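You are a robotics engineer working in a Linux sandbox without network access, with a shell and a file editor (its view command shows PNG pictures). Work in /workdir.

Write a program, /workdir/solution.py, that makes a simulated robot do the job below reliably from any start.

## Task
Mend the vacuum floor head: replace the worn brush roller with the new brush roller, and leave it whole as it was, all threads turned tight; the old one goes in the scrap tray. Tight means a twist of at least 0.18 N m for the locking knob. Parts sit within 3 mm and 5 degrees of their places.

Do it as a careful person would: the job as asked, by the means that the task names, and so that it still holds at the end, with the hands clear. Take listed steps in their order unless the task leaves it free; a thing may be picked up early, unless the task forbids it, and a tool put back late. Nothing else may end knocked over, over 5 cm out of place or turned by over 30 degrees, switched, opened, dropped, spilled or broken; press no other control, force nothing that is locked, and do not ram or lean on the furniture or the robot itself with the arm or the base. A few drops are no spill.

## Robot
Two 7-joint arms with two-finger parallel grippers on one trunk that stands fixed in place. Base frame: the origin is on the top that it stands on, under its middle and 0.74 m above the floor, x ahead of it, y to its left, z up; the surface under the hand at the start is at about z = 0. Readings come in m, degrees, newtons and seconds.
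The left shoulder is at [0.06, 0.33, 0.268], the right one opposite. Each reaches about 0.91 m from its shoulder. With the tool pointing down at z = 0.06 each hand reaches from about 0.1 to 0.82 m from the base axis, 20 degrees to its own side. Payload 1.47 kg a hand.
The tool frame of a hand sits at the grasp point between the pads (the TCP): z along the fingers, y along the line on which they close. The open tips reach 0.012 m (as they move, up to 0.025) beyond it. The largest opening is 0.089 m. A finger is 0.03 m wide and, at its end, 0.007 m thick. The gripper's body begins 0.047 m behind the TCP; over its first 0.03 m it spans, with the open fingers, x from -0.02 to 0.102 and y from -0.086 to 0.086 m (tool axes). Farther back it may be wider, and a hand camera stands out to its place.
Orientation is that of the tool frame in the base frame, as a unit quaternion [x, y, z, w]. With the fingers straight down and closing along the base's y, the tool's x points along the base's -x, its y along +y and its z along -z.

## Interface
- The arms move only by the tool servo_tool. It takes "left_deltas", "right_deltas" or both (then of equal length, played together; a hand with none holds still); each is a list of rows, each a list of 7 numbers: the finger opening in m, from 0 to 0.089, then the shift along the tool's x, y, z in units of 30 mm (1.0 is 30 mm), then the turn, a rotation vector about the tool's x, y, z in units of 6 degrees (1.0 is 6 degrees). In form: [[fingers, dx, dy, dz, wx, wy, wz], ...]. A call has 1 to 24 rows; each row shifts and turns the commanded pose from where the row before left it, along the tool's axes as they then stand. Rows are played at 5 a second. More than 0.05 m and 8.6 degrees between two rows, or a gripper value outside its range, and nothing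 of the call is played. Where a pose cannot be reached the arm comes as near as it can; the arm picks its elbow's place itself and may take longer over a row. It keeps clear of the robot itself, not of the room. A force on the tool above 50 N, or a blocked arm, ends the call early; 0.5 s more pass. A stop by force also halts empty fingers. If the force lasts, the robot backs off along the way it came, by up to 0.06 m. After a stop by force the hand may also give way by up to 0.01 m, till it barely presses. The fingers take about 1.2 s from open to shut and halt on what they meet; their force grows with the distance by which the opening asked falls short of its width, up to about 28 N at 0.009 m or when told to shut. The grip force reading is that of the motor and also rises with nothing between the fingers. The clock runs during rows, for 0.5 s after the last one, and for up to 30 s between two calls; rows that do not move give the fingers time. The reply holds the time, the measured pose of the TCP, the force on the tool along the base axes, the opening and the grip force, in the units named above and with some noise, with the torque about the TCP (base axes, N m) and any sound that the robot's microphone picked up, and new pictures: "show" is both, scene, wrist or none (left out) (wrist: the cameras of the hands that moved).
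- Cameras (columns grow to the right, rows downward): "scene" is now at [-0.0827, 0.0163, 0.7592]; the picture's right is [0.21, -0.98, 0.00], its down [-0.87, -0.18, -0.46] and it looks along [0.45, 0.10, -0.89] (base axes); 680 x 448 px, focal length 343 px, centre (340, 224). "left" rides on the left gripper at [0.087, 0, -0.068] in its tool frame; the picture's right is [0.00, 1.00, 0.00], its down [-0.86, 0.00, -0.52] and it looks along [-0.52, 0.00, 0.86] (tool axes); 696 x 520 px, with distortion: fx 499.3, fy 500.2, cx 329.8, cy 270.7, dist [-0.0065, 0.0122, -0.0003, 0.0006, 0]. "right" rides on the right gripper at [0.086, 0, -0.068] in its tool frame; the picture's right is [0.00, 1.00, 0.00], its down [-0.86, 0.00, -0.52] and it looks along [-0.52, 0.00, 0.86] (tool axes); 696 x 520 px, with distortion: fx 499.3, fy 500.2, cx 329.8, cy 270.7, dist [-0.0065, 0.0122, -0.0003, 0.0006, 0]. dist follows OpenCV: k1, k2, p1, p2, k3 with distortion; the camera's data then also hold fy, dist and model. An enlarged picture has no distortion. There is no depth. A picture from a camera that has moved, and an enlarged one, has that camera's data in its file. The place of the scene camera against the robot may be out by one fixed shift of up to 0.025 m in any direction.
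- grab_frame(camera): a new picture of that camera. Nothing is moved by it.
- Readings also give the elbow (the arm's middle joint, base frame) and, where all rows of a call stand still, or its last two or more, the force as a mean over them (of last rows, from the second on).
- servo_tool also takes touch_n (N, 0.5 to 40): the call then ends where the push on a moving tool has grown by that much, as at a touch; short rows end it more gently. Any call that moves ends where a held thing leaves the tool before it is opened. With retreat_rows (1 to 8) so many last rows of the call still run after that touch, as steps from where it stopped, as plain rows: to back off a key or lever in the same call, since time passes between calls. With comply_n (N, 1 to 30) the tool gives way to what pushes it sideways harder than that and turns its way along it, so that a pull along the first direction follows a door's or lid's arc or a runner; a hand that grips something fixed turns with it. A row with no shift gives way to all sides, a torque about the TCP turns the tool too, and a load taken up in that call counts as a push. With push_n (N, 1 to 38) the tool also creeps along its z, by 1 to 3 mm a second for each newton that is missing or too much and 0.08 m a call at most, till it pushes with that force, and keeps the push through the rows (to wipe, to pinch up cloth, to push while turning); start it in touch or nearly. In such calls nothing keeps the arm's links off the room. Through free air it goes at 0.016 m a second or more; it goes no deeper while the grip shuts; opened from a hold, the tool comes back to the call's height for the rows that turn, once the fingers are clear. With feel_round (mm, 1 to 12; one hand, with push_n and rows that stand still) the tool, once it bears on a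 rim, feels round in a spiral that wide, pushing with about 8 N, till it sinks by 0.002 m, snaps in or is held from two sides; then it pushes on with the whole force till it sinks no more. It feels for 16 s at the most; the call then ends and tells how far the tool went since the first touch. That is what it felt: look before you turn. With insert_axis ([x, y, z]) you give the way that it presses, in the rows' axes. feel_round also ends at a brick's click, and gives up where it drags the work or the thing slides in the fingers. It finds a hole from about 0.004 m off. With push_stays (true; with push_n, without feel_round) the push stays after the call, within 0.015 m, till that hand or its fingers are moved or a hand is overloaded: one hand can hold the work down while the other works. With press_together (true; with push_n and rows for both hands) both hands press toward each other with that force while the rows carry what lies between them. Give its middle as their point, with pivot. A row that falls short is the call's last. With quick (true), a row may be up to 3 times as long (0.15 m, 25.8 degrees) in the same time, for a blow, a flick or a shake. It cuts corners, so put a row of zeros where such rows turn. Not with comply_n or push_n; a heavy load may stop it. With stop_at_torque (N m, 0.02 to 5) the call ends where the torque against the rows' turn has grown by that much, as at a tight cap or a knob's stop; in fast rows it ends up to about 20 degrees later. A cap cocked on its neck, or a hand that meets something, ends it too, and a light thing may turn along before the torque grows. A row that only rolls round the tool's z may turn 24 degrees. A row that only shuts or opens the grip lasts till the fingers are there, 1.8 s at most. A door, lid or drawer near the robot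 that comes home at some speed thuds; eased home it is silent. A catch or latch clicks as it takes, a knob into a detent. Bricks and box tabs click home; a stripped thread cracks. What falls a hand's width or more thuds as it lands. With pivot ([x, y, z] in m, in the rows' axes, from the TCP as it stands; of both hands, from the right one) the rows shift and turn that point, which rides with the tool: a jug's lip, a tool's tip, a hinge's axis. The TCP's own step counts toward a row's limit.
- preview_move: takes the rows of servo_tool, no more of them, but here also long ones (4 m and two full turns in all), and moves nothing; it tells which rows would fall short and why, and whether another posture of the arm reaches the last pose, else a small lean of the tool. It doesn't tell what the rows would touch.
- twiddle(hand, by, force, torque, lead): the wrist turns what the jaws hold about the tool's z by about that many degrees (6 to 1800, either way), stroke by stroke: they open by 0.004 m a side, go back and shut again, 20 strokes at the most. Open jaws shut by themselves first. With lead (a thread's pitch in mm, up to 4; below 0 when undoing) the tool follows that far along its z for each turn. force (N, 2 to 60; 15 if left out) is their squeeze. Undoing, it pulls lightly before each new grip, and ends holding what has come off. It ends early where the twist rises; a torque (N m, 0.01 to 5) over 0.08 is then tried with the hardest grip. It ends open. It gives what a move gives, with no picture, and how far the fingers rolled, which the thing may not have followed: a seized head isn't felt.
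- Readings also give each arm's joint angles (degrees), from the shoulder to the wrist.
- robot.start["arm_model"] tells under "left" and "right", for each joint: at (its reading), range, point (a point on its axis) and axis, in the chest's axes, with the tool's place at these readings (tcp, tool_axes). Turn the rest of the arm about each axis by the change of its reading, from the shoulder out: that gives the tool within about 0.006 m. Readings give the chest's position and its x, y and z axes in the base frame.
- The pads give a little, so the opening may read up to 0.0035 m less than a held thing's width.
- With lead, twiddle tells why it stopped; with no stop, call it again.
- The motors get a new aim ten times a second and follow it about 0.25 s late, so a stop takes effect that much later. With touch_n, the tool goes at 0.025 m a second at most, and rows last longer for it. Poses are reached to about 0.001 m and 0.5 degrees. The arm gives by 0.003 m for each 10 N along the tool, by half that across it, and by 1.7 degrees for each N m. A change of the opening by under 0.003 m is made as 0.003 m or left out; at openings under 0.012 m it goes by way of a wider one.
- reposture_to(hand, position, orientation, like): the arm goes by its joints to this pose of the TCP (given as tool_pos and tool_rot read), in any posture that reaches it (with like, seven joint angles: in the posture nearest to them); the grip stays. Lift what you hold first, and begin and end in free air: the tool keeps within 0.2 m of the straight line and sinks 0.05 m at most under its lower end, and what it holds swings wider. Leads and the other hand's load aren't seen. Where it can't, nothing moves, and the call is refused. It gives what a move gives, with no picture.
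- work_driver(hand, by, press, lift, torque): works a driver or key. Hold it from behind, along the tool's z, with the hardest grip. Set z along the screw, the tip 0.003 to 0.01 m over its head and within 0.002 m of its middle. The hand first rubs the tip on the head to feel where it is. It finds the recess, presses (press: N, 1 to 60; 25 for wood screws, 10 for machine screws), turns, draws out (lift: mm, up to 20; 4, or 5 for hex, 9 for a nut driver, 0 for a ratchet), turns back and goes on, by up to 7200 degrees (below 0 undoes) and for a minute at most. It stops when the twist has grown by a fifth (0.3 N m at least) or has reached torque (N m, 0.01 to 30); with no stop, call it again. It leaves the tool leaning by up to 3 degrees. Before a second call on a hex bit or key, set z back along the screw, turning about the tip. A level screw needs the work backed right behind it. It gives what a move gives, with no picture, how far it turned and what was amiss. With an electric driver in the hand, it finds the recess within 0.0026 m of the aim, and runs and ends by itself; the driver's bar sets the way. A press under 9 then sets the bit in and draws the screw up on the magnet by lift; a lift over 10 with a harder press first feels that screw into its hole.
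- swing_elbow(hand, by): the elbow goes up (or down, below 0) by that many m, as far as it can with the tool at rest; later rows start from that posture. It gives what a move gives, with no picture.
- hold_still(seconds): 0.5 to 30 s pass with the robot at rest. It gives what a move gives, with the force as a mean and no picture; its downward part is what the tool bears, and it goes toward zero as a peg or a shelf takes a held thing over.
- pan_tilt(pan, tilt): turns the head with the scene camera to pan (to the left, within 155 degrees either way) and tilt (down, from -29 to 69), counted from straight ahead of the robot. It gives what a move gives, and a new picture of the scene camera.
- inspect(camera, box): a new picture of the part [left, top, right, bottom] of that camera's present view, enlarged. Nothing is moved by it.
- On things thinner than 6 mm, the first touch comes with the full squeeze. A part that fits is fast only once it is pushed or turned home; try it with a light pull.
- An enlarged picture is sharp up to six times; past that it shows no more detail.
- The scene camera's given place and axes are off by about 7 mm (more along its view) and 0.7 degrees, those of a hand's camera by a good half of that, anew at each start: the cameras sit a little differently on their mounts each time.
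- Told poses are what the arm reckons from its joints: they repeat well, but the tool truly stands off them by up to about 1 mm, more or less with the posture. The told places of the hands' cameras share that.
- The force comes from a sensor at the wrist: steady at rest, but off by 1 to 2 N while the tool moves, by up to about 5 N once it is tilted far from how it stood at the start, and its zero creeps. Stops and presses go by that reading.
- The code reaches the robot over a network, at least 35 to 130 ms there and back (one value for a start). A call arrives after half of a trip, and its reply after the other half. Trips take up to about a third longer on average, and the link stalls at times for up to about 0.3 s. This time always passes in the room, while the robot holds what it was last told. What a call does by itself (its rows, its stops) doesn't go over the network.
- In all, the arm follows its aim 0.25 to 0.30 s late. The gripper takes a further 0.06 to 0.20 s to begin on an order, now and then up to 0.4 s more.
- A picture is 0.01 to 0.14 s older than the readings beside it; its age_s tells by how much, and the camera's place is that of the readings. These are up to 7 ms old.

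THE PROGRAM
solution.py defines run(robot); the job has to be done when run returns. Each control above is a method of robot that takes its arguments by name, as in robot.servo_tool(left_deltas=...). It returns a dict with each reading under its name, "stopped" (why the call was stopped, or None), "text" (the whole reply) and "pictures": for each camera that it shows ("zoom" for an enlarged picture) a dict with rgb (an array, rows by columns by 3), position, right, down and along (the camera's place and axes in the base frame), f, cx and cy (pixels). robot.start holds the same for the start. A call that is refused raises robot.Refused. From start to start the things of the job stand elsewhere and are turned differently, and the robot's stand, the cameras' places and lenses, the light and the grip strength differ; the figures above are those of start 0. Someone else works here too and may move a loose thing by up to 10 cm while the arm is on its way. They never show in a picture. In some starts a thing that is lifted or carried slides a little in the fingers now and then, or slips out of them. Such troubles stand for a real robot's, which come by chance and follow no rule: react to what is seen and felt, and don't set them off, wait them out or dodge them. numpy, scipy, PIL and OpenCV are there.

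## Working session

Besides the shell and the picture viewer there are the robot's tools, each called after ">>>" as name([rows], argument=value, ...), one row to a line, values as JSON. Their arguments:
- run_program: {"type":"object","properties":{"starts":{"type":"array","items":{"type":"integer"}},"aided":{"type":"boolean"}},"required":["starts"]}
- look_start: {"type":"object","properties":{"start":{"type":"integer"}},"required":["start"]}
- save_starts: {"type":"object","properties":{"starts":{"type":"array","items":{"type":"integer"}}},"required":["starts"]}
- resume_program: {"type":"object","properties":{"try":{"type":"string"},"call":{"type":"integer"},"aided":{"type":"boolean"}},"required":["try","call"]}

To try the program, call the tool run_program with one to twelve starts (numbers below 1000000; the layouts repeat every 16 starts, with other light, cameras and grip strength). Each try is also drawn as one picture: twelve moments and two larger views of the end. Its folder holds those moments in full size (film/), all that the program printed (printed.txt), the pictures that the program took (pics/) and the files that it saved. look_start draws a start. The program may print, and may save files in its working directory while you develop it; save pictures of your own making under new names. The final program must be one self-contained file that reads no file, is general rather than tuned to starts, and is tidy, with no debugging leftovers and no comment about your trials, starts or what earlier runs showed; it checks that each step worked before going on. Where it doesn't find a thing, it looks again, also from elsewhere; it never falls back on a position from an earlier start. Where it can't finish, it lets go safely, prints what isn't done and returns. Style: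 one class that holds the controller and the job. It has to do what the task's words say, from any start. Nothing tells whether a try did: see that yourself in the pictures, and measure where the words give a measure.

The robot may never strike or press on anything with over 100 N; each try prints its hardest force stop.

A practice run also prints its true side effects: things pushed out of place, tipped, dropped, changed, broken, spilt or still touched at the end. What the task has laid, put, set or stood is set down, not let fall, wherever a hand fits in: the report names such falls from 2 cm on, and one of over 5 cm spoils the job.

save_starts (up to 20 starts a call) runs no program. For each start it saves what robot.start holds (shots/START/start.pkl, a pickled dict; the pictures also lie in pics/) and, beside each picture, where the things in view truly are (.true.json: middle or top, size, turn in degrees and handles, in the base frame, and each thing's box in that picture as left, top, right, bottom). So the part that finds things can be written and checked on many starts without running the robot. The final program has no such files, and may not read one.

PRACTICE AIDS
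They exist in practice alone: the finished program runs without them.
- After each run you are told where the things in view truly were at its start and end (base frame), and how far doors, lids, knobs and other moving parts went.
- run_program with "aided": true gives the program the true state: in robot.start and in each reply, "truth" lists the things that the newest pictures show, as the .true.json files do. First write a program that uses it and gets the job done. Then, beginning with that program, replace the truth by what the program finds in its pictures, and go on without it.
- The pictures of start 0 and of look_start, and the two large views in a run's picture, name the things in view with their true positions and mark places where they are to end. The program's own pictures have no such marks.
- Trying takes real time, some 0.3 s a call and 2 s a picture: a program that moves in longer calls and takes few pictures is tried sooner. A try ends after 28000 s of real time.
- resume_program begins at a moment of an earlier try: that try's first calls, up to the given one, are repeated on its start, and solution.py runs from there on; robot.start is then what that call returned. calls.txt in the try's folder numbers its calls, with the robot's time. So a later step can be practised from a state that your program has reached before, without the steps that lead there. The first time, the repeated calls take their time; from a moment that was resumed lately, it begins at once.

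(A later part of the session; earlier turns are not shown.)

```bash
cd /workdir && sed -n 1,340p dev/job.py
```

```text
# --------------------------------------------------------------------------------------------------- the robot

FLIP = np.diag([-1.0, 1.0, -1.0, 1.0])      # between a hand's pose and the robot's tool frame
SIDE = {"left": 1, "right": -1}
SHOULDER = {hand: np.array([0.06, 0.33 * side]) for hand, side in SIDE.items()}
WRIST = 0.247                               # from the TCP up to the wrist
HAND = patch((-0.11, -0.07), (0.03, 0.07))  # the gripper's body and its camera, from above
OPEN = 0.089
CARRY, HOVER = 0.10, 0.17                   # heights of the TCP on its way, with and without a load
STROKE = 144                                # the wrist turns a knob from this far on one side to the other
LEAD = 0.001 / 360                          # the studs' thread, m a degree
UNTHREADED = 0.0063                         # a knob's height over its seat when it only rests on the thread
TIGHT = 0.27                                # N m
GIVE = 0.0004                               # the arm's give along the tool, m a newton
FLAT, LOOSE = (0.02, 0.02, 0, 10, 0, 0), (0.02, 0.02, 0.01, 10, 10, 10)
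FOUND = 0.33                                # the least match of a fit that is believed


class FloorHeadRepair:
    """One hand works at a time. A step that goes wrong raises RuntimeError; it is then tried again from wherever
    the things have got to."""

    def __init__(self, robot):
        self.robot, self.reading = robot, robot.start
        self.hand, self.aim, self.opening, self.held = None, None, OPEN, None
        self.unloaded = self.untwisted = 0.0
        self.fix = {hand: np.zeros(6) for hand in SIDE}
        self.bare, self.headroom = np.ones((2, *GRID.shape[:2]))
        self.blocked = []

        self.head = self.thing("floor head", SHELL)
        self.tray = self.thing("scrap tray", TRAY)
        self.plate = self.thing("sole plate", SOLE, seat=frame(), lying=-0.028, width=0.012, opening=0.032,
                                grips=frame(x=-0.012, z=0.060, yaw=[0, 180]))
        self.knobs = [self.thing(f"{name} locking knob", KNOB, seat=frame(y=0.05 * s, z=0.032), width=0.025,
                                 opening=0.038, grips=frame(z=[0.0305]), turns=range(0, 360, 15))
                      for name, s in zip(("first", "second"), SIDES)]
        self.worn, self.new = (
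            self.thing(f"{name} brush roller", roller(colour), seat=frame(x=-0.0755, z=0.026, yaw=90), lying=0.018,
                       width=0.036, opening=0.05, grips=frame(x=[-0.045, -0.07], z=0.0165), turns=(0, 180),
                       rolls=(0, -9, 9, -16, 16), slack=LOOSE)
            for name, colour in (("worn", WORN), ("new", ORANGE)))
        self.new.mounted = False
        self.things = [self.head, self.tray, self.worn, self.new, self.plate, *self.knobs]

    @staticmethod
    def thing(name, shape, **traits):
        """seat: its place on the head. lying: its origin's height on the table. grips: hand poses in its own frame.
        turns, rolls: angles at which it is the same. in_hand: its pose in the hand. lost: its pose is a guess."""
        corners = np.vstack([corners for _, corners in shape])
        usual = dict(name=name, shape=shape, cover=patch(corners.min(0)[:2], corners.max(0)[:2]), seat=None, lying=0.0,
                     turns=(0,), rolls=(0,), slack=FLAT, pose=None, in_hand=None, lost=False, mounted="seat" in traits)
        return SimpleNamespace(**{**usual, **traits})

    # ------------------------------------------------------------------------------------------------- the job

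    def run(self):
        steps = [("find the head, the new roller and the tray", self.find_all, None),
                 *((f"calibrate the {hand} camera", self.calibrate, hand) for hand in SIDE),
                 *((f"take off the {knob.name}", self.take_off, knob) for knob in self.knobs),
                 ("take off the sole plate", self.take_off, self.plate),
                 ("put the worn roller in the scrap tray", self.scrap, self.worn),
                 ("lay the new roller in its seats", self.seat_roller, self.new),
                 ("put the sole plate back", self.seat_plate, self.plate)]
        for knob in self.knobs:
            steps += [(f"set the {knob.name} on its stud", self.start_thread, knob),
                      (f"turn the {knob.name} tight", self.tighten, knob)]
        while steps and self.attempt(*steps[0]):
            steps.pop(0)
        self.attempt("move the hands clear", self.use, None)
        print("Not done: " + "; ".join(name for name, *_ in steps) if steps else "The floor head is mended.")

    def attempt(self, name, step, thing, tries=7):
        for _ in range(tries):
            try:
                step(thing)
                return True
            except (RuntimeError, self.robot.Refused) as trouble:
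                print(f"While trying to {name}: {trouble}")
                self.let_go()
        return False

    def find_all(self, _):
        views = self.survey()
        for thing in (self.head, self.new, self.tray):
            if not self.search(views, thing):
                raise RuntimeError(f"the {thing.name} is not to be seen")
        self.map_table(views)

    def take_off(self, part):
        self.use(self.best_hand(self.head, part))
        self.pick(part)
        if part.mounted and part.shape is KNOB:
            self.unscrew(part)
        self.lift(part)
        self.park(part)

    def scrap(self, part):
        self.fetch(part, self.tray)
        goal = self.hover(part, self.tray, frame(z=0.022))
        if self.lower(goal, 0.03) > 0.008:
            raise RuntimeError("the roller is caught on the tray's rim")
        self.release(0.046)
        self.confirm(part, self.tray, frame(z=0.022), (0.02, 0.02, 0.006))

    def seat_roller(self, part):
        self.fetch(part, self.head)
        if self.lower(self.hover(part, self.head, part.seat), 0.03) > 0.010:
            raise RuntimeError("the roller doesn't go into its seats")
        self.release(0.043)
        self.confirm(part, self.head, part.seat, (0.004, 0.004, 0.003))
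        part.mounted = True

    def seat_plate(self, part):
        self.fetch(part, self.head)
        goal = self.hover(part, self.head, part.seat)
        if self.lower(goal, 0.025) > 0.003 and self.feel_for_hole(goal) > 0.004:
            raise RuntimeError("the plate doesn't find its studs")
        self.release(part.opening)
        self.confirm(part, self.head, part.seat, (0.002, 0.002, 0.0025))
        part.mounted = True

    # ------------------------------------------------------------------------------------------------- threads

    def unscrew(self, knob):
        """Turns the gripped knob until a light pull finds it free."""
        stud, turned, tight = self.aim[:3, 3].copy(), 0, True
        for _ in range(14):
            if tight:
                for force in (12, 13, 14):
                    self.bear(-20, force)
                self.ease()
            start = self.twist()
            tight = tight and self.turn(-24, 6) or self.turn(-STROKE - self.twist(), 24)
            turned += start - self.twist()
            if not tight and not self.is_threaded():
                return
            self.regrip(knob, stud + (0, 0, min(turned * LEAD, UNTHREADED)), STROKE)
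        raise RuntimeError("it doesn't come off its stud")

    def start_thread(self, knob):
        """Sets the knob on its stud and keeps hold of it until it has taken the thread."""
        self.fetch(knob, self.head)
        goal = self.hover(knob, self.head, raised(knob.seat, UNTHREADED))
        if self.lower(goal, 0.022) > 0.002 and self.feel_for_hole(goal) > 0.004:
            raise RuntimeError("it doesn't find its stud")
        self.bear(0, 4)
        self.turn(STROKE - self.twist(), 12)
        if not self.is_threaded():
            raise RuntimeError("it doesn't take the thread")
        knob.mounted = True
        self.release(knob.opening)

    def tighten(self, knob):
        """Runs the knob down on the plate and twists it tight."""
        self.use(self.best_hand(self.head))
        self.pick(knob, -STROKE)
        stud = self.aim[:3, 3].copy()
        for _ in range(14):
            if self.turn(STROKE - self.twist(), 12):
                if self.twist() > STROKE - 60:
                    self.regrip(knob, stud, 0)
                if self.twist_tight():
                    break
            self.regrip(knob, stud, -STROKE)
        else:
            raise RuntimeError("it doesn't get tight")
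        self.release(knob.opening)
        self.confirm(knob, self.head, knob.seat, (0.002, 0.002, 0.002))

    def twist_tight(self):
        """Turns on in small steps and tells whether two of them took the full torque."""
        torques = [0.0, 0.0]
        while sorted(torques)[-2] < TIGHT and len(torques) < 24:
            self.bear(3, 10 + len(torques) / 2)
            torques.append(self.read("moment")[2] - self.untwisted)
        self.ease()
        return sorted(torques)[-2] >= TIGHT

    def along_thread(self, start, angle, step):
        """Poses that turn the hand with the knob, clockwise from above if angle is positive."""
        turns = np.linspace(0, angle, int(abs(angle) / step * 0.999) + 2)[1:]
        return list(start @ frame(z=-turns * LEAD, yaw=-turns))

    def turn(self, angle, step):
        """Turns a knob that runs freely. Tells whether it has come up against something."""
        return self.follow(self.along_thread(self.aim, angle, step), stop_at_torque=0.1)

    def bear(self, angle, force):
        """Turns slowly while pressing on the knob with that force, which keeps the head from turning along."""
        pressed = raised(self.aim, GIVE * np.clip(self.read("contact_force")[2] - self.unloaded - force, -14, 2))
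        self.follow([pressed] + self.along_thread(pressed, angle, 4))

    def ease(self):
        self.follow([raised(self.aim, self.pose()[2, 3] - self.aim[2, 3])] * 2)

    def is_threaded(self):
        """Pulls lightly on the knob."""
        start = raised(self.aim, self.pose()[2, 3] - self.aim[2, 3])
        for rise in (0.0015, 0.004):
            self.follow([raised(start, rise)] * 4)
            if self.read("mean force")[2] < self.unloaded - 1.5:
                self.follow([start])
                return True
        return False

    def regrip(self, knob, place, twist):
        """Lets go of the knob, turns the wrist back to that twist and grips again with the TCP at that place."""
        self.set_opening(0.036)
        start, back = frame(*place, angles(self.aim)[0]), twist - self.twist()
        self.follow([start, *start @ frame(yaw=-np.linspace(0, back, int(abs(back) / 23.9) + 2)[1:])])
        self.grip(knob)

    def twist(self):
        """The last joint's angle, counted clockwise from above."""
        return -SIDE[self.hand] * self.read("joint angles")[6]

    # ------------------------------------------------------------------------------------ picking and placing

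    def fetch(self, part, base):
        """Takes the part up in a hand that can bring it to base, by way of the table if neither hand reaches both."""
        hand = self.best_hand(part, base)
        if self.stretch(hand, part) > 0.3:
            self.use(self.best_hand(part))
            self.pick(part)
            self.lift(part)
            self.park(part, near=(part.pose[:2, 3] + base.pose[:2, 3]) / 2)
            hand = self.best_hand(part, base)
        self.use(hand)
        if base.lost:
            self.seek(base)
        self.pick(part)
        self.lift(part)

    def pick(self, part, twist=STROKE):
        """Closes the fingers on the part, looking again at each stage of the way in case it has been moved.
        A knob on its stud is gripped with the wrist at that twist."""
        base = self.head if part.mounted else part
        if base.lost:
            self.seek(base)
        symmetry, grip = self.choose_grip(part, twist)
        for above in (0.15, 0.05):
            goal = self.place_of(part) @ symmetry @ grip
            if above > 0.1:
                self.set_opening(OPEN, wait=False)
                self.travel(raised(goal, above), tidy=True)
            else:
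                self.set_opening(0.043 if part is self.worn and part.mounted else part.opening, wait=False)
                self.move(raised(goal, above))
            self.track(base, [self.look()])
        goal = self.place_of(part) @ symmetry @ grip
        short = self.lower(goal, 0.03, beyond=0)
        if short > 0.006:
            self.blocked.append(goal[:2, 3])
            raise RuntimeError(f"the fingers meet something beside the {part.name}")
        if short > 0.001:
            self.move(raised(self.aim, 0.001))
        self.track(base, [self.look()])
        self.unloaded, self.untwisted = self.read("mean force")[2], self.read("moment")[2]
        part.in_hand = relative(self.pose(), self.place_of(part) @ symmetry)
        if apart(part.in_hand, np.linalg.inv(grip))[0] > 0.003 + short:
            raise RuntimeError(f"the {part.name} has been moved")
        self.grip(part)
        _, pitch, roll = angles(part.in_hand)
        part.in_hand = frame(part.in_hand[0, 3], 0, part.in_hand[2, 3], -angles(grip)[0], pitch, roll)

    def choose_grip(self, part, twist):
        """The way of taking the part that suits the arm best and keeps the hand and fingers off other things."""
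        place = self.place_of(part)
        if part.mounted and part.shape is KNOB:
            return frame(yaw=self.heading(place[:2, 3]) - 180 - twist - angles(place)[0]), part.grips[0]
        ways = [(frame(yaw=turn, roll=roll), grip, abs(roll) / 8 + 20 * abs(grip[0, 3]))
                for turn in part.turns for roll in part.rolls[:1 if part.mounted else None] for grip in part.grips]
        poses = np.array([place @ symmetry @ grip for symmetry, grip, _ in ways])
        costs = self.cost(poses) + [extra for *_, extra in ways]
        costs += (read_map(self.bare, apply(poses, patch((-0.015, -0.05), (0.015, 0.05))[[0, 6, -7, -1]])) == 0).mean(1)
        costs += sum(30 * (np.linalg.norm(poses[:, :2, 3] - spot, axis=1) < 0.015) for spot in self.blocked)
        if part is self.plate:
            costs += self.cost(self.head.pose @ np.array([grip for _, grip, _ in ways]))
        return ways[np.argmin(costs)][:2]

    def grip(self, part):
        self.set_opening(0)
        if abs(self.read("finger_gap") - part.width) > 0.004:
            (self.head if part.mounted else part).lost = True
            raise RuntimeError(f"the fingers didn't close on the {part.name}")

    def lift(self, part):
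        """Takes the gripped part up, or leaves it where it is if it drags anything along."""
        start, mounted = self.aim, part.mounted
        part.pose, part.mounted, self.held = self.place_of(part), False, part
        caught = self.follow(line(start, raised(start, 0.025), 0.005), touch_n=4.5)
        if caught or self.read("contact_force")[2] < self.unloaded - 3.5:
            part.mounted, self.held = mounted, None
            self.follow(line(self.aim, start, 0.005), touch_n=8)
            raise RuntimeError(f"the {part.name} is caught")
        self.move(raised(self.aim, max(CARRY - self.aim[2, 3], 0)))

    def hover(self, part, base, seat):
        """Carries the held part over its seat on base and looks at both. Gives the hand's pose that puts it there."""
        goals = base.pose @ seat @ frame(yaw=list(part.turns)) @ np.linalg.inv(part.in_hand)
        best = np.argmin(self.cost(goals) + (part.shape is KNOB) * self.bearing(goals)[2] / 5)
        goal, way = goals[best], frame(yaw=part.turns[best])
        self.travel(raised(goal, CARRY + 0.02 - goal[2, 3]))
        view = self.look()
        self.track_held(view)
        self.track(base, [view])
        return base.pose @ seat @ way @ np.linalg.inv(part.in_hand)

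    def park(self, part, near=None):
        """Sets the held part down on a free spot of the table."""
        goal = self.free_spot(part, self.pose()[:2, 3] if near is None else near)
        self.travel(raised(goal, CARRY - goal[2, 3]))
        place = goal @ part.in_hand
        self.track_held(self.look())
        goal = place @ np.linalg.inv(part.in_hand)
        if self.lower(goal, 0.04, beyond=0.008) > 0.005:
            self.blocked.append(goal[:2, 3])
            raise RuntimeError("the spot isn't free")
        self.release(part.opening)
        part.pose, part.slack = place, FLAT

    def free_spot(self, part, near):
        """The hand's pose at the nearest spot with room for the held part that the arm reaches well."""
        free = self.bare.copy()
        for thing in self.things:
            if thing is not part and not thing.mounted:
                cv2.fillConvexPoly(free, self.cells_of(thing), 0)
        for spot in self.blocked:
            free[np.linalg.norm(GRID - spot, axis=2) < 0.03] = 0
        room = distance_map(free)
        cells = GRID[::5, ::5][room[::5, ::5] > 0.02]
        poses = np.vstack([frame(*cells.T, part.lying, yaw) for yaw in range(0, 360, 15)])
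        hands = poses @ np.linalg.inv(part.in_hand)
        margin = read_map(room, apply(poses, part.cover)).min(1) - (0.02 if part.shape is KNOB else 0)
        costs = self.cost(hands) + 10 * np.linalg.norm(hands[:, :2, 3] - near, axis=1) + (margin < 0.008) * 1000
        costs += 150 * np.maximum(0.025 - margin, 0) + abs(wrap(angles(hands)[0] - angles(self.aim)[0])) / 180
        if not len(costs) or costs.min() > 500:
```

```bash
cd /workdir && sed -n 340,670p dev/job.py; cat dev/log.py dev/ov.py
```

```text
        if not len(costs) or costs.min() > 500:
            raise RuntimeError(f"there is no room to put the {part.name} down")
        return hands[costs.argmin()]

    def lower(self, goal, guard, beyond=0.003):
        """Goes down to goal, feeling for a touch from the guard height on. Gives how far above goal it ended."""
        self.move(raised(goal, guard))
        if self.follow(line(self.aim, raised(goal, -beyond), 0.003), touch_n=3):
            self.aim = raised(goal, self.pose()[2, 3] - goal[2, 3])
        return self.pose()[2, 3] - goal[2, 3]

    def feel_for_hole(self, goal):
        """Lets the held part feel its way over the stud. Gives how far above goal it ended."""
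        self.follow([self.aim] * 3, push_n=6, feel_round=4)
        return self.aim[2, 3] - goal[2, 3]

    def release(self, opening):
        if self.held:
            self.held.pose, self.held = self.pose() @ self.held.in_hand, None
        self.set_opening(opening)
        self.move(raised(self.aim, 0.04), 0.015)

    def let_go(self):
        """After trouble: sets down what is held, on a free spot or else where it is, and raises the hand."""
        for way_out in (self.set_aside, self.set_aside, self.set_down_here, self.rise):
            try:
                if self.hand and (self.held or way_out == self.rise):
                    way_out()
            except (RuntimeError, self.robot.Refused) as trouble:
                print(f"While letting go: {trouble}")

    def set_aside(self):
        self.park(self.held)

    def set_down_here(self):
        self.held.lost = True
        self.lower(raised(self.aim, -self.aim[2, 3] + 0.026), self.aim[2, 3] - 0.026, beyond=0)
        self.release(self.held.opening)

    def rise(self):
        self.held = None
        self.set_opening(min(self.read("finger_gap") + 0.01, OPEN))
        self.aim = self.pose()
        self.move(raised(self.aim, max(HOVER - self.aim[2, 3], 0)), 0.02)

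    # ------------------------------------------------------------------------------------------------- looking

    def look(self):
        self.follow([self.aim] * 2, show="wrist")
        return make_view(self.reading["pictures"][self.hand], self.pose(), self.read("finger_gap"), self.fix[self.hand])

    def look_at(self, point, twist, distance, aside=0.0):
        """A view of the point from that distance with the wrist at about that twist."""
        pitches = np.array([0, 10, 20, -8])
        poses = (frame(*point, self.heading(point[:2]) - 180 - twist, pitches)
                 @ frame(0.087 - 0.44 * distance, aside, 0.9 * distance - 0.068))
        self.set_opening(OPEN, wait=False)
        self.travel(poses[np.argmin(self.strain(poses) + abs(pitches - 5) / 20)])
        return self.look()

    def survey(self):
        """Views of the whole table, from somewhat different places each time."""
        views, shift = [], np.random.default_rng(int(self.reading["time_s"])).uniform(-0.03, 0.03)
        for hand, y in (("right", 0.47), ("left", 0.08), ("left", 0.27), ("left", 0.47), ("right", 0.27), ("right", 0.08)):
            self.use(hand)
            self.move(raised(self.aim, max(0.33 - self.aim[2, 3], 0)))
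            self.travel(frame(0.39 + shift, SIDE[hand] * y, 0.45, 180, 20), tidy=True)
            views.append(self.look())
        return views

    def map_table(self, views):
        """bare: the cells of free table. headroom: each cell's distance from anything taller than the head."""
        self.bare, low = np.zeros((2, *GRID.shape[:2]), np.uint8)
        for view in views:
            table, contrast = split_table(view)
            flat = cv2.morphologyEx(table | (contrast[..., 1] > 0.25), cv2.MORPH_OPEN, np.ones((9, 9)))
            for cells, image, height in ((self.bare, table, 0.0), (low, flat, 0.07)):
                laid, shown = from_above(view, image, height)
                cells |= laid & shown
        for thing in (self.head, self.tray, self.new):
            cv2.fillConvexPoly(low, self.cells_of(thing), 1)
        low = cv2.morphologyEx(cv2.morphologyEx(low, cv2.MORPH_CLOSE, np.ones((9, 9))), cv2.MORPH_OPEN, np.ones((9, 9)))
        for foot in (*SHOULDER.values(), (0, 0)):
            low[np.linalg.norm(GRID - foot, axis=2) < 0.065] = 0
        self.headroom = distance_map(low)

    def cells_of(self, thing):
        corners = apply(thing.pose, np.vstack([corners for _, corners in thing.shape]))
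        return cv2.convexHull(np.int32((corners[:, :2] - CORNER) / CELL + 0.5))

    def place_of(self, thing):
        """Where the thing is; of the poses at which a round one looks the same, the most upright."""
        pose = self.head.pose @ thing.seat if thing.mounted else thing.pose
        yaw, pitch, _ = angles(pose)
        if thing.shape is KNOB:
            return frame(*pose[:3, 3], yaw)
        return frame(*pose[:3, 3], yaw, pitch) if len(thing.rolls) > 1 else pose

    def shape_of(self, thing):
        if thing is not self.head:
            return thing.shape
        return SHELL + (SOLE if self.plate.mounted else STUDS) + [
            solid for knob in self.knobs if knob.mounted for solid in placed(KNOB, knob.seat)]

    def fit_thing(self, views, thing, start, slack, **options):
        """Fits the thing in its surroundings: in front of the head and the tray, behind what the hand holds."""
        bases = [base for base in (self.head, self.tray) if base.pose is not None and thing not in (self.head, self.tray)]
        behind = [solid for base in bases for solid in placed(self.shape_of(base), base.pose)]
        before = placed(self.held.shape, self.pose() @ self.held.in_hand) if self.held and self.held is not thing else []
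        slack = np.multiply(slack, (1, 1, 1, 0, 0, 0) if thing.shape is KNOB else (1, 1, 1, 1, 1, len(thing.rolls) == 1))
        return fit(views, self.shape_of(thing), start, slack, behind, before, **options)

    def track(self, thing, views, **options):
        """Brings the thing's pose up to date. It must be about where it was."""
        pose, match = self.fit_thing(views, thing, thing.pose, thing.slack, **options)
        if match < 0.6:
            pose, match = max((pose, match), self.fit_thing(views, thing, thing.pose, thing.slack, reaches=(40, 20, 8, 4)),
                              key=lambda result: result[1])
        thing.lost = match < FOUND
        if thing.lost:
            raise RuntimeError(f"the {thing.name} isn't where it was")
        thing.pose = pose

    def track_held(self, view):
        """Notes it if the held part has slid in the fingers."""
        part = self.held
        pose, match = self.fit_thing([view], part, self.pose() @ part.in_hand, (0.01, 0.001, 0.01, 0.5, 5, 0.5),
                                     reaches=(30, 14, 7, 4))
        in_hand = relative(self.pose(), pose)
        distance, angle = apart(part.in_hand, in_hand)
        if match > FOUND and (distance > 0.002 or angle > 1.5):
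            part.in_hand = in_hand

    def offset(self, part, base, seat, views):
        """How far the part is seen to be from its seat on base, along the seat's axes."""
        pose, match = self.fit_thing(views, part, raised(base.pose @ seat, 0.002 * (part.shape is KNOB)),
                                     LOOSE, reaches=(24, 12, 6, 4))
        if match < FOUND:
            raise RuntimeError(f"the {part.name} isn't to be seen in its place")
        return relative(base.pose @ seat, pose)[:3, 3]

    def confirm(self, part, base, seat, tolerance):
        """Checks from above that the part that was just let go lies in its seat."""
        part.lost, part.slack = True, LOOSE
        self.set_opening(OPEN, wait=False)
        self.move(raised(self.aim, HOVER - self.aim[2, 3]))
        views = [self.look()]
        self.track(base, views)
        if (abs(self.offset(part, base, seat, views)) > tolerance).any():
            raise RuntimeError(f"the {part.name} doesn't sit in its place")
        part.pose, part.lost = base.pose @ seat, False

    def seek(self, thing):
        """Looks for a thing round where it was, then over the whole table."""
        hand, point = self.hand, np.r_[thing.pose[:2, 3], 0.02]
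        if not self.search([self.look_at(point, twist, 0.36) for twist in (-40, 40)], thing):
            found = self.search(self.survey(), thing)
            self.use(hand)
            if not found:
                raise RuntimeError(f"the {thing.name} is not to be seen")

    def search(self, views, thing):
        """Finds the thing anywhere in the views, lying on the table or on the head."""
        allowed = np.float64(self.headroom > 0)
        for other in self.knobs:
            if thing.shape is KNOB and other is not thing:
                allowed[np.linalg.norm(GRID - self.place_of(other)[:2, 3], axis=2) < 0.02] = 0
        levels, slack = ((0,), FLAT) if thing.seat is None else ((0, 0.03), LOOSE)
        results = [self.fit_thing(views, thing, start, slack) for level in levels
                   for start in candidates(views, self.shape_of(thing), thing.lying + level, allowed)]
        pose, match = max(results, key=lambda result: result[1], default=(None, 0))
        if match >= FOUND:
            thing.pose, thing.slack, thing.lost = pose, slack, False
        return match >= FOUND

    def calibrate(self, hand):
        """Finds where the hand's camera truly sits, from views of the head from four sides."""
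        if self.stretch(hand, self.head) > 0.27:
            return
        self.use(hand)
        if self.head.lost:
            self.seek(self.head)
        point = apply(self.head.pose, np.array([[-0.035, 0, 0.03]]))[0]
        views = [self.look_at(point, *place)
                 for place in ((-130, 0.28, 0.07), (-45, 0.21, -0.05), (45, 0.28, -0.07), (130, 0.21, 0.05))]
        self.head.pose, match = self.fit_thing(views, self.head, self.head.pose, FLAT, reaches=(24, 14, 7, 4, 4), calibrate=True)
        if match < 0.62:
            self.head.lost, self.fix[hand][:] = True, 0
            raise RuntimeError("the views of the head don't agree")

    # -------------------------------------------------------------------------------------------------- moving

    def best_hand(self, *things):
        return min(SIDE, key=lambda hand: sum(self.stretch(hand, thing) for thing in things))

    def stretch(self, hand, thing):
        """How far the thing lies from the middle of the hand's range."""
        return abs(np.linalg.norm(self.place_of(thing)[:2, 3] - SHOULDER[hand]) - 0.44)

    def use(self, hand):
        """Makes this the working hand, after the other one has gone up and aside."""
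        if hand == self.hand:
            return
        if self.hand:
            self.set_opening(OPEN, wait=False)
            self.travel(frame(0.39, SIDE[self.hand] * 0.47, 0.42, 180, 20), tidy=True)
        self.hand, self.opening = hand, OPEN
        self.aim = self.pose() if hand else None

    def heading(self, place):
        away = place - SHOULDER[self.hand]
        return np.degrees(np.arctan2(away[..., 1], away[..., 0]))

    def bearing(self, poses):
        """The wrist's distance and heading from the shoulder, and its twist, with the arm in its plain posture."""
        wrist = poses[..., :2, 3] + WRIST * poses[..., :2, 2]
        heading = self.heading(wrist)
        return np.linalg.norm(wrist - SHOULDER[self.hand], axis=-1), heading, wrap(heading - angles(poses)[0] - 180)

    def strain(self, poses):
        radius, heading, twist = self.bearing(poses)
        excess = [(0.25 - radius) / 0.025, (radius - 0.6) / 0.04, (abs(twist) - 110) / 15, (abs(heading) - 100) / 10]
        return (np.maximum(excess, 0) ** 2).sum(0)

    def cost(self, poses):
        """How badly each pose suits the arm, and how much of the hand and its load comes near tall things."""
        cover = np.vstack([HAND, apply(self.held.in_hand, self.held.cover)]) if self.held else HAND
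        return self.strain(poses) + np.maximum(1 - read_map(self.headroom, apply(poses, cover)) / 0.025, 0).sum(1)

    def travel(self, goal, tidy=False):
        """Goes up, across and down to goal. With tidy the arm is brought back to its plain posture on the way."""
        height = CARRY if self.held else HOVER
        start, end = (raised(pose, max(height - pose[2, 3], 0)) for pose in (self.aim, goal))
        self.move(start)
        self.follow(self.route(start, end))
        if tidy or not self.held and not self.is_at(end):
            self.reposture(end)
        self.move(goal)

    def route(self, start, end):
        """The best of some bent ways across, turning early or late, and always the way round that the wrist allows."""
        (_, heading_a, twist_a), (_, heading_b, twist_b) = self.bearing(start), self.bearing(end)
        a, b = (np.r_[pose[:3, 3], angles(pose)] for pose in (start, end))
        b[3] = a[3] + (heading_b - heading_a) - (twist_b - twist_a)
        t = np.linspace(0, 1, 25)[:, None]
        ways = []
        for bend in itertools.product((0, -0.08, 0.08, -0.16, 0.16), repeat=2):
            places = a[:3] + t * (b[:3] - a[:3]) + 4 * t * (1 - t) * np.r_[bend, 0]
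            for share in (t, np.clip(2 * t, 0, 1), np.clip(2 * t - 1, 0, 1), np.clip(3 * t - 1, 0, 1)):
                poses = frame(*places.T, *(a[3:] + share * (b[3:] - a[3:])).T)
                ways.append((self.cost(poses).mean() + 4 * np.linalg.norm(bend) + 0.1 * (share is not t), poses))
        poses = min(ways, key=lambda way: way[0])[1]
        fine = [pose for before, after in zip(poses, poses[1:]) for pose in line(before, after, 0.006, 1.5)]
        path = [start]
        for pose, following in zip(fine, fine[1:]):
            distance, angle = apart(path[-1], following)
            if distance > (0.025 if self.held else 0.04) or angle > 8.4:
                path.append(pose)
        return path[1:] + [end]

    def reposture(self, pose):
        _, heading, twist = self.bearing(pose)
        plain = [-SIDE[self.hand] * float(heading), 0, 0, 120, 0, 60, -SIDE[self.hand] * float(twist)]
        turn = Rotation.from_matrix((pose @ FLIP)[:3, :3]).as_quat().tolist()
        try:
            self.reading = self.robot.reposture_to(hand=self.hand, position=pose[:3, 3].tolist(), orientation=turn, like=plain)
        except self.robot.Refused:
            return
        self.aim = self.pose() if self.reading["stopped"] else pose
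        if self.reading["stopped"]:
            raise RuntimeError(self.reading["stopped"])

    def move(self, goal, step=0.025):
        """A straight move through free air, made good if the hand doesn't arrive."""
        for _ in range(3):
            if not np.allclose(self.aim, goal, atol=1e-6):
                self.follow(line(self.aim, goal, step))
            if not self.is_at(goal):
                self.follow([goal] * 2)
            if self.is_at(goal):
                return
            if np.linalg.norm(self.read("contact_force")) > 5:
                raise RuntimeError("the hand is held up on its way")
            self.aim = self.pose()
        raise RuntimeError("the hand doesn't get there")

    def is_at(self, goal):
        distance, angle = apart(self.pose(), goal)
        return distance < 0.002 and angle < 1

    def set_opening(self, opening, wait=True):
        self.opening = opening
        if wait:
            self.follow([self.aim])

    def follow(self, poses, **options):
        """Plays a row to each pose. Tells whether a touch or torque that was asked for ended it early."""
        for first in range(0, len(poses), 24):
            rows = []
            for pose in poses[first:first + 24]:
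                step = relative(self.aim @ FLIP, pose @ FLIP)
                turn = Rotation.from_matrix(step[:3, :3]).as_rotvec(degrees=True)
                rows.append(np.r_[self.opening, step[:3, 3] / 0.03, turn / 6].round(6).tolist())
                self.aim = pose
            self.reading = self.robot.servo_tool(**{f"{self.hand}_deltas": rows}, **options)
            stop = self.reading["stopped"]
            if stop or "push_n" in options:
                self.aim = self.pose()
            if self.held and (self.read("finger_gap") < self.held.width - 0.005 or "left the tool" in (stop or "")):
                part, self.held = self.held, None
                part.pose, part.lost = self.pose() @ part.in_hand, True
                raise RuntimeError(f"the {part.name} slipped out of the fingers")
            if stop and not options.keys() & {"touch_n", "stop_at_torque", "feel_round"}:
                raise RuntimeError(stop)
            if stop:
                return True
        return False

    def read(self, name):
        return self.reading[f"{self.hand}_{name}"]

    def pose(self):
        tool = frame(*self.read("tool_pos"))
        tool[:3, :3] = Rotation.from_quat(self.read("tool_rot")).as_matrix()
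        return tool @ FLIP


def run(robot):
    FloorHeadRepair(robot).run()


# ======== dev logging ========
import sys, pickle, traceback, time as _time
_job_run = run
def _fmt(p):
    return '(%.1f %.1f %.1f|%.1f %.1f %.1f)' % (*(p[:3, 3] * 1000), *angles(p))
_last = [(), ()]; _fit = fit
def fit(views, shape, start, slack, behind=(), before=(), **k):
    _last[:] = behind, before
    return _fit(views, shape, start, slack, behind, before, **k)
class _Proxy:
    def __init__(s, r):
        s.r = r; s.start = r.start; s.Refused = r.Refused; s.n = 0; s.job = None; s.truth = {}
    def __getattr__(s, name):
        def call(**k):
            try: rep = getattr(s.r, name)(**k)
            except s.Refused as e: print('REFUSED', name, str(e)[:150]); raise
            s.n += 1; h = s.job.hand
            rows = k.get(f'{h}_deltas', [])
            o = {a: b for a, b in k.items() if a in ('touch_n', 'push_n', 'stop_at_torque', 'feel_round', 'show')}
            p = frame(*rep[h + '_tool_pos']); p[:3, :3] = Rotation.from_quat(rep[h + '_tool_rot']).as_matrix(); p = p @ FLIP
            e = apart(p, s.job.aim) if name == 'servo_tool' else (0, 0)
            print(f"    #{s.n} t{rep['time_s']} {h[0]} {name[:5]} n{len(rows)} {o or ''} {_fmt(p)} e{e[0]*1000:.1f}/{e[1]:.1f} F{rep[h+'_contact_force']} Mz{rep[h+'_moment'][2]} g{rep[h+'_finger_gap']} J3,7 {rep[h+'_joint angles'][2]},{rep[h+'_joint angles'][6]} {(rep['stopped'] or '')[:90]}")
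            if 'short' in rep['text'] or 'reach' in rep['text'] or 'sound' in rep['text'] or 'heard' in rep['text']: print('      TEXT', [l for l in rep['text'].split('\n') if any(w in l for w in ('short', 'reach', 'sound', 'heard'))])
            if 'show' in k:
                s.truth = [t for t in rep.get('truth', []) if 'centre' in t]
                s.pics.append(dict(n=s.n, hand=h, pic={a: (cv2.imencode('.png', b)[1] if a == 'rgb' else b) for a, b in rep['pictures'][h].items()}, pose=p, gap=rep[h + '_finger_gap'], truth=s.truth, fix=s.job.fix[h].copy()))
            return rep
        return call
def run(robot):
    out = sys.stdout; sys.stdout = open('log.txt', 'w', buffering=1)
    px = _Proxy(robot); px.pics = []; fits = []; J = FloorHeadRepair(px); px.job = J
    def trace(name):
        f = getattr(J, name)
        def g(*a, **k):
            print('>', name, *[x.name for x in a if hasattr(x, 'name')], *[x for x in a if isinstance(x, str)]); r = f(*a, **k)
            if name in ('is_threaded', 'twist_tight'): print('  ->', r)
            if name in ('lower', 'feel_for_hole'): print('  short %.1f' % (r * 1000))
            if name in ('offset',): print('  offset', np.round(r * 1000, 1))
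            if name == 'calibrate': print('  fix', np.round(J.fix[a[0]] * [1000, 1000, 1000, 1, 1, 1], 1))
            if name in ('pick', 'track_held'): t = a[0] if name == 'pick' else J.held; print('  in_hand', _fmt(t.in_hand))
            if name == 'map_table': cv2.imwrite('map.png', np.uint8(np.dstack([J.bare * 200, np.minimum(J.headroom / 0.025, 1) * 120, J.bare * 0]))[::-1, ::-1].transpose(1, 0, 2))
            return r
        setattr(J, name, g)
    for n in ('attempt', 'pick', 'park', 'hover', 'lower', 'confirm', 'offset', 'seek', 'calibrate', 'let_go', 'track_held', 'map_table', 'unscrew', 'feel_for_hole', 'survey', 'lift', 'twist_tight', 'is_threaded', 'release'): trace(n)
    ft = J.fit_thing
    def fit_thing(views, thing, start, slack, **k):
        p, m = ft(views, thing, start, slack, **k)
        c = {'floor head': (-.0126, 0, .024), 'sole plate': (-.046, 0, .037)}.get(thing.name, (0, 0, .007 if thing.shape is KNOB else .015 if thing.shape is TRAY else 0))
        c = apply(p, np.array([c]))[0]; T = [t for t in px.truth if t['name'].endswith(thing.name.replace('first ', '').replace('second ', ''))]
        e = min((c - t['centre'] for t in T), key=np.linalg.norm) * 1000 if T else None
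        print(f"  fit {thing.name} v{len(views)} m{m:.2f} {_fmt(p)} moved {apart(start, p)[0]*1000:.1f}", '' if e is None else f'err {np.round(e, 1)}')
        fits.append(dict(n=px.n, name=thing.name, nv=len(views), start=start, pose=p, match=m, shape=J.shape_of(thing), fix=views[0].fix.copy(), behind=_last[0], before=_last[1]))
        return p, m
    J.fit_thing = fit_thing
    try:
        go(J, px) if "go" in globals() else J.run()
    except Exception:
        traceback.print_exc(file=sys.stdout)
    finally:
        pickle.dump((px.pics, fits), open('log.pkl', 'wb')); sys.stdout.close(); sys.stdout = out
        L = [l for l in open('log.txt') if not l.startswith((' ', '>'))]
        print(''.join(L[-6:])[-700:] if 'go' not in globals() else '')
"""python3 dev/ov.py run out n[:name] ...  overlays of the last fit that used picture n"""
import sys,pickle; sys.path.insert(0,'/workdir')
exec(open('/workdir/dev/sight.py').read())
def load(run):
    pics,fits=pickle.load(open(f'/workdir/runs/{run}/log.pkl','rb'))
    for q in pics: q['pic']['rgb']=cv2.imdecode(q['pic']['rgb'],1)
    return pics,fits
def view_of(q,fix=None): return make_view(q['pic'],q['pose'],q['gap'],q['fix'].copy() if fix is None else fix)
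def draw(v,shape,pose,behind=(),before=(),reach=4):
    im=np.uint8(v.rgb[...,::-1]).copy(); im=np.uint8(255*(im/255)**0.7)
    pts,nor,pix,found=find_edges(v,shape,pose,behind,before,reach)
    if len(pts):
        pr=project(v,apply(pose,pts)); e=((pr-pix)*nor).sum(1)
        for p,f,x in zip(pr,found,e):
            cv2.circle(im,tuple(np.int32(p*16)),22,(0,255,0) if f and abs(x)<1.2 else (0,255,255) if f and abs(x)<2.5 else (0,0,255),-1,cv2.LINE_AA,4)
    return im
def tile(ims,cols=2,scale=1):
    while len(ims)%cols: ims.append(ims[0]*0)
    m=np.vstack([np.hstack(ims[i:i+cols]) for i in range(0,len(ims),cols)])
    return cv2.resize(m,None,fx=scale,fy=scale,interpolation=cv2.INTER_AREA)
if __name__=='__main__':
    pics,fits=load(sys.argv[1]); ims=[]
    for a in sys.argv[3:]:
        n,_,name=a.partition(':'); n=int(n); i=[k for k,q in enumerate(pics) if q['n']==n][0]; q=pics[i]
        F=[f for f in fits if f['n']>=n and name in f['name']]; F=[f for f in F if f['n']==F[0]['n']]
        f=max(F,key=lambda f:f['match']) if F else None
        v=view_of(q,f.get('fix') if f else None)
        im=draw(v,f['shape'],f['pose'],f.get('behind',()),f.get('before',())) if f else np.uint8(v.rgb[...,::-1]).copy()
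        cv2.putText(im,f"{n} {f['name']} {f['match']:.2f}" if f else str(n),(5,20),0,0.6,(255,0,0),2); ims.append(im)
    cv2.imwrite(sys.argv[2],tile(ims,2 if len(ims)<5 else 3,1 if len(ims)<5 else 0.75))
```

View /tmp/a.png

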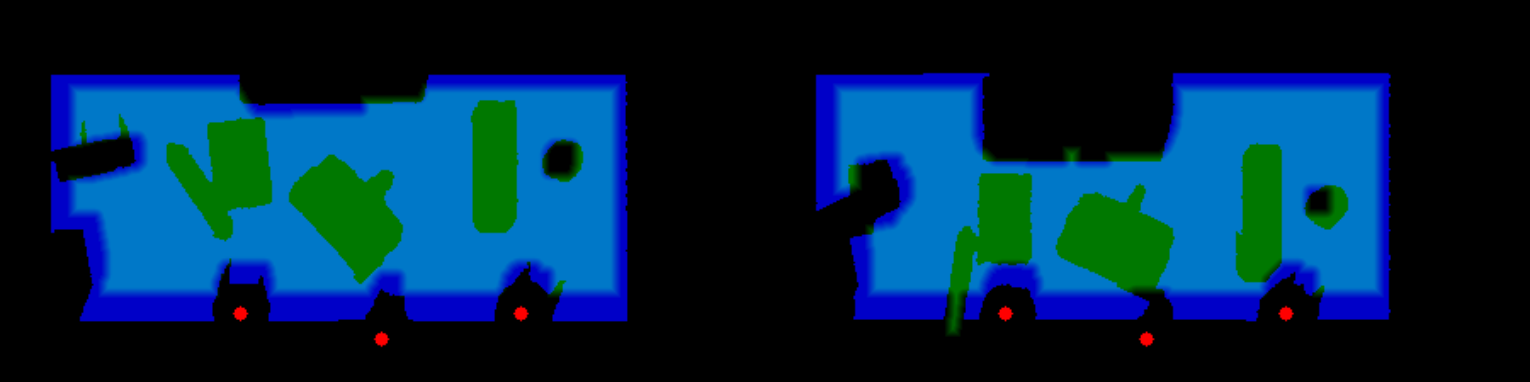

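```bash
cd /workdir && ls runs | tail -30; python3 dev/sum.py 020_start14 | tail -70
```

```text
004_start0
005_start0
006_start0
007_start0
008_start0
010_start2
010_start4
011_start1
011_start10
011_start11
011_start12
011_start13
011_start15
011_start3
011_start5
011_start6
011_start7
011_start8
011_start9
012_start0
013_start0
014_start0
015_start0
016_start0
016_start14
017_start0
018_start0
019_start0
020_start0
020_start14

#0 t0 the head the new roller and : surve@0 he.46[-7 -5 0] ne.43[8 -6 7] ne.50[-21 -1 7] ne.41[8 -6 7] tr.68
#25 t41.1 the left camera left: he.77 fix [-4.8 -7.2 8.6 -0.1 0.2 -0.2]
#39 t74.5 the right camera right: he.84 fix [ 0.7 -6.3 0.9 0.1 0.3 -0.1]
#55 t109.3 take off the 1K: pick@55 he.87 he.59 he.59 s0.0 he.59 he.59 unscr@65 T T T T T T T F park@118 1K.99[4 -1 -4] s-3.7
#124 t243.8 take off the 2K: pick@124 he.85 he.71 s-0.1 he.54 he.54 unscr@135 T T T T T T T T F park@194 2K.99[2 1 -4] s-3.2
#200 t398.4 take off the plate: pick@200 he.99 he.88 s0.1 he.87 park@212 pl.86 s-0.1
#218 t429.7 R put the worn roller in the: pick@218 he.89 he.45 he.45 s1.9 he.25 he.48[3 -4 -0] 
   #228 !! put the worn roller in the tray: the worn R has been moved
      pick@230 he.73 he.45 he.45 s2.0 he.24 he.51[2 -4 -0] 
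   #239 !! put the worn roller in the tray: the worn R has been moved
      pick@241 he.66 he.46 he.44 s2.0 he.26 he.49[2 -4 -0] 
   #250 !! put the worn roller in the tray: the worn R has been moved
      pick@252 he.72 he.45 he.44 s1.8 he.25 he.53[3 -4 -0] 
   #261 !! put the worn roller in the tray: the worn R has been moved
      pick@263 he.66 he.44 he.44 s1.7 he.25 he.47[2 -4 -0] 
   #272 !! put the worn roller in the tray: the worn R has been moved
      pick@274 he.83 he.46 he.44 s1.9 he.25 he.54[3 -4 -0] 
   #283 !! put the worn roller in the tray: the worn R has been moved
      pick@285 he.66 he.44 he.44 s1.9 he.24 he.47[2 -5 -0] 
   #294 !! put the worn roller in the tray: the worn R has been moved
     
#296 t541.8 the hands clear: 
   #298 Not done: put the worn roller in the tray; lay the new roller in its seats; put the plate back; set the 1K on its stud; turn the 1K tight; set the 2K 
      END #298 t548.2
```

```bash
cd /workdir && python3 dev/ov.py 020_start14 /tmp/a.png 222 224 228 && ls runs/008_start0/pics | tr '\n' ' '
```

```text
162_right.json 162_right.png 162_scene.json 162_scene.png 163_right.json 163_right.png 165_right.json 165_right.png 165_scene.json 165_scene.png 167_right.json 167_right.png 168_right.json 168_right.png 169_right.json 169_right.png 170_right.json 170_right.png 171_right.json 171_right.png 174_right.json 174_right.png 174_scene.json 174_scene.png 176_right.json 176_right.png 177_right.json 177_right.png 179_right.json 179_right.png 181_right.json 181_right.png 182_right.json 182_right.png 183_right.json 183_right.png 184_right.json 184_right.png 186_right.json 186_right.png 
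```

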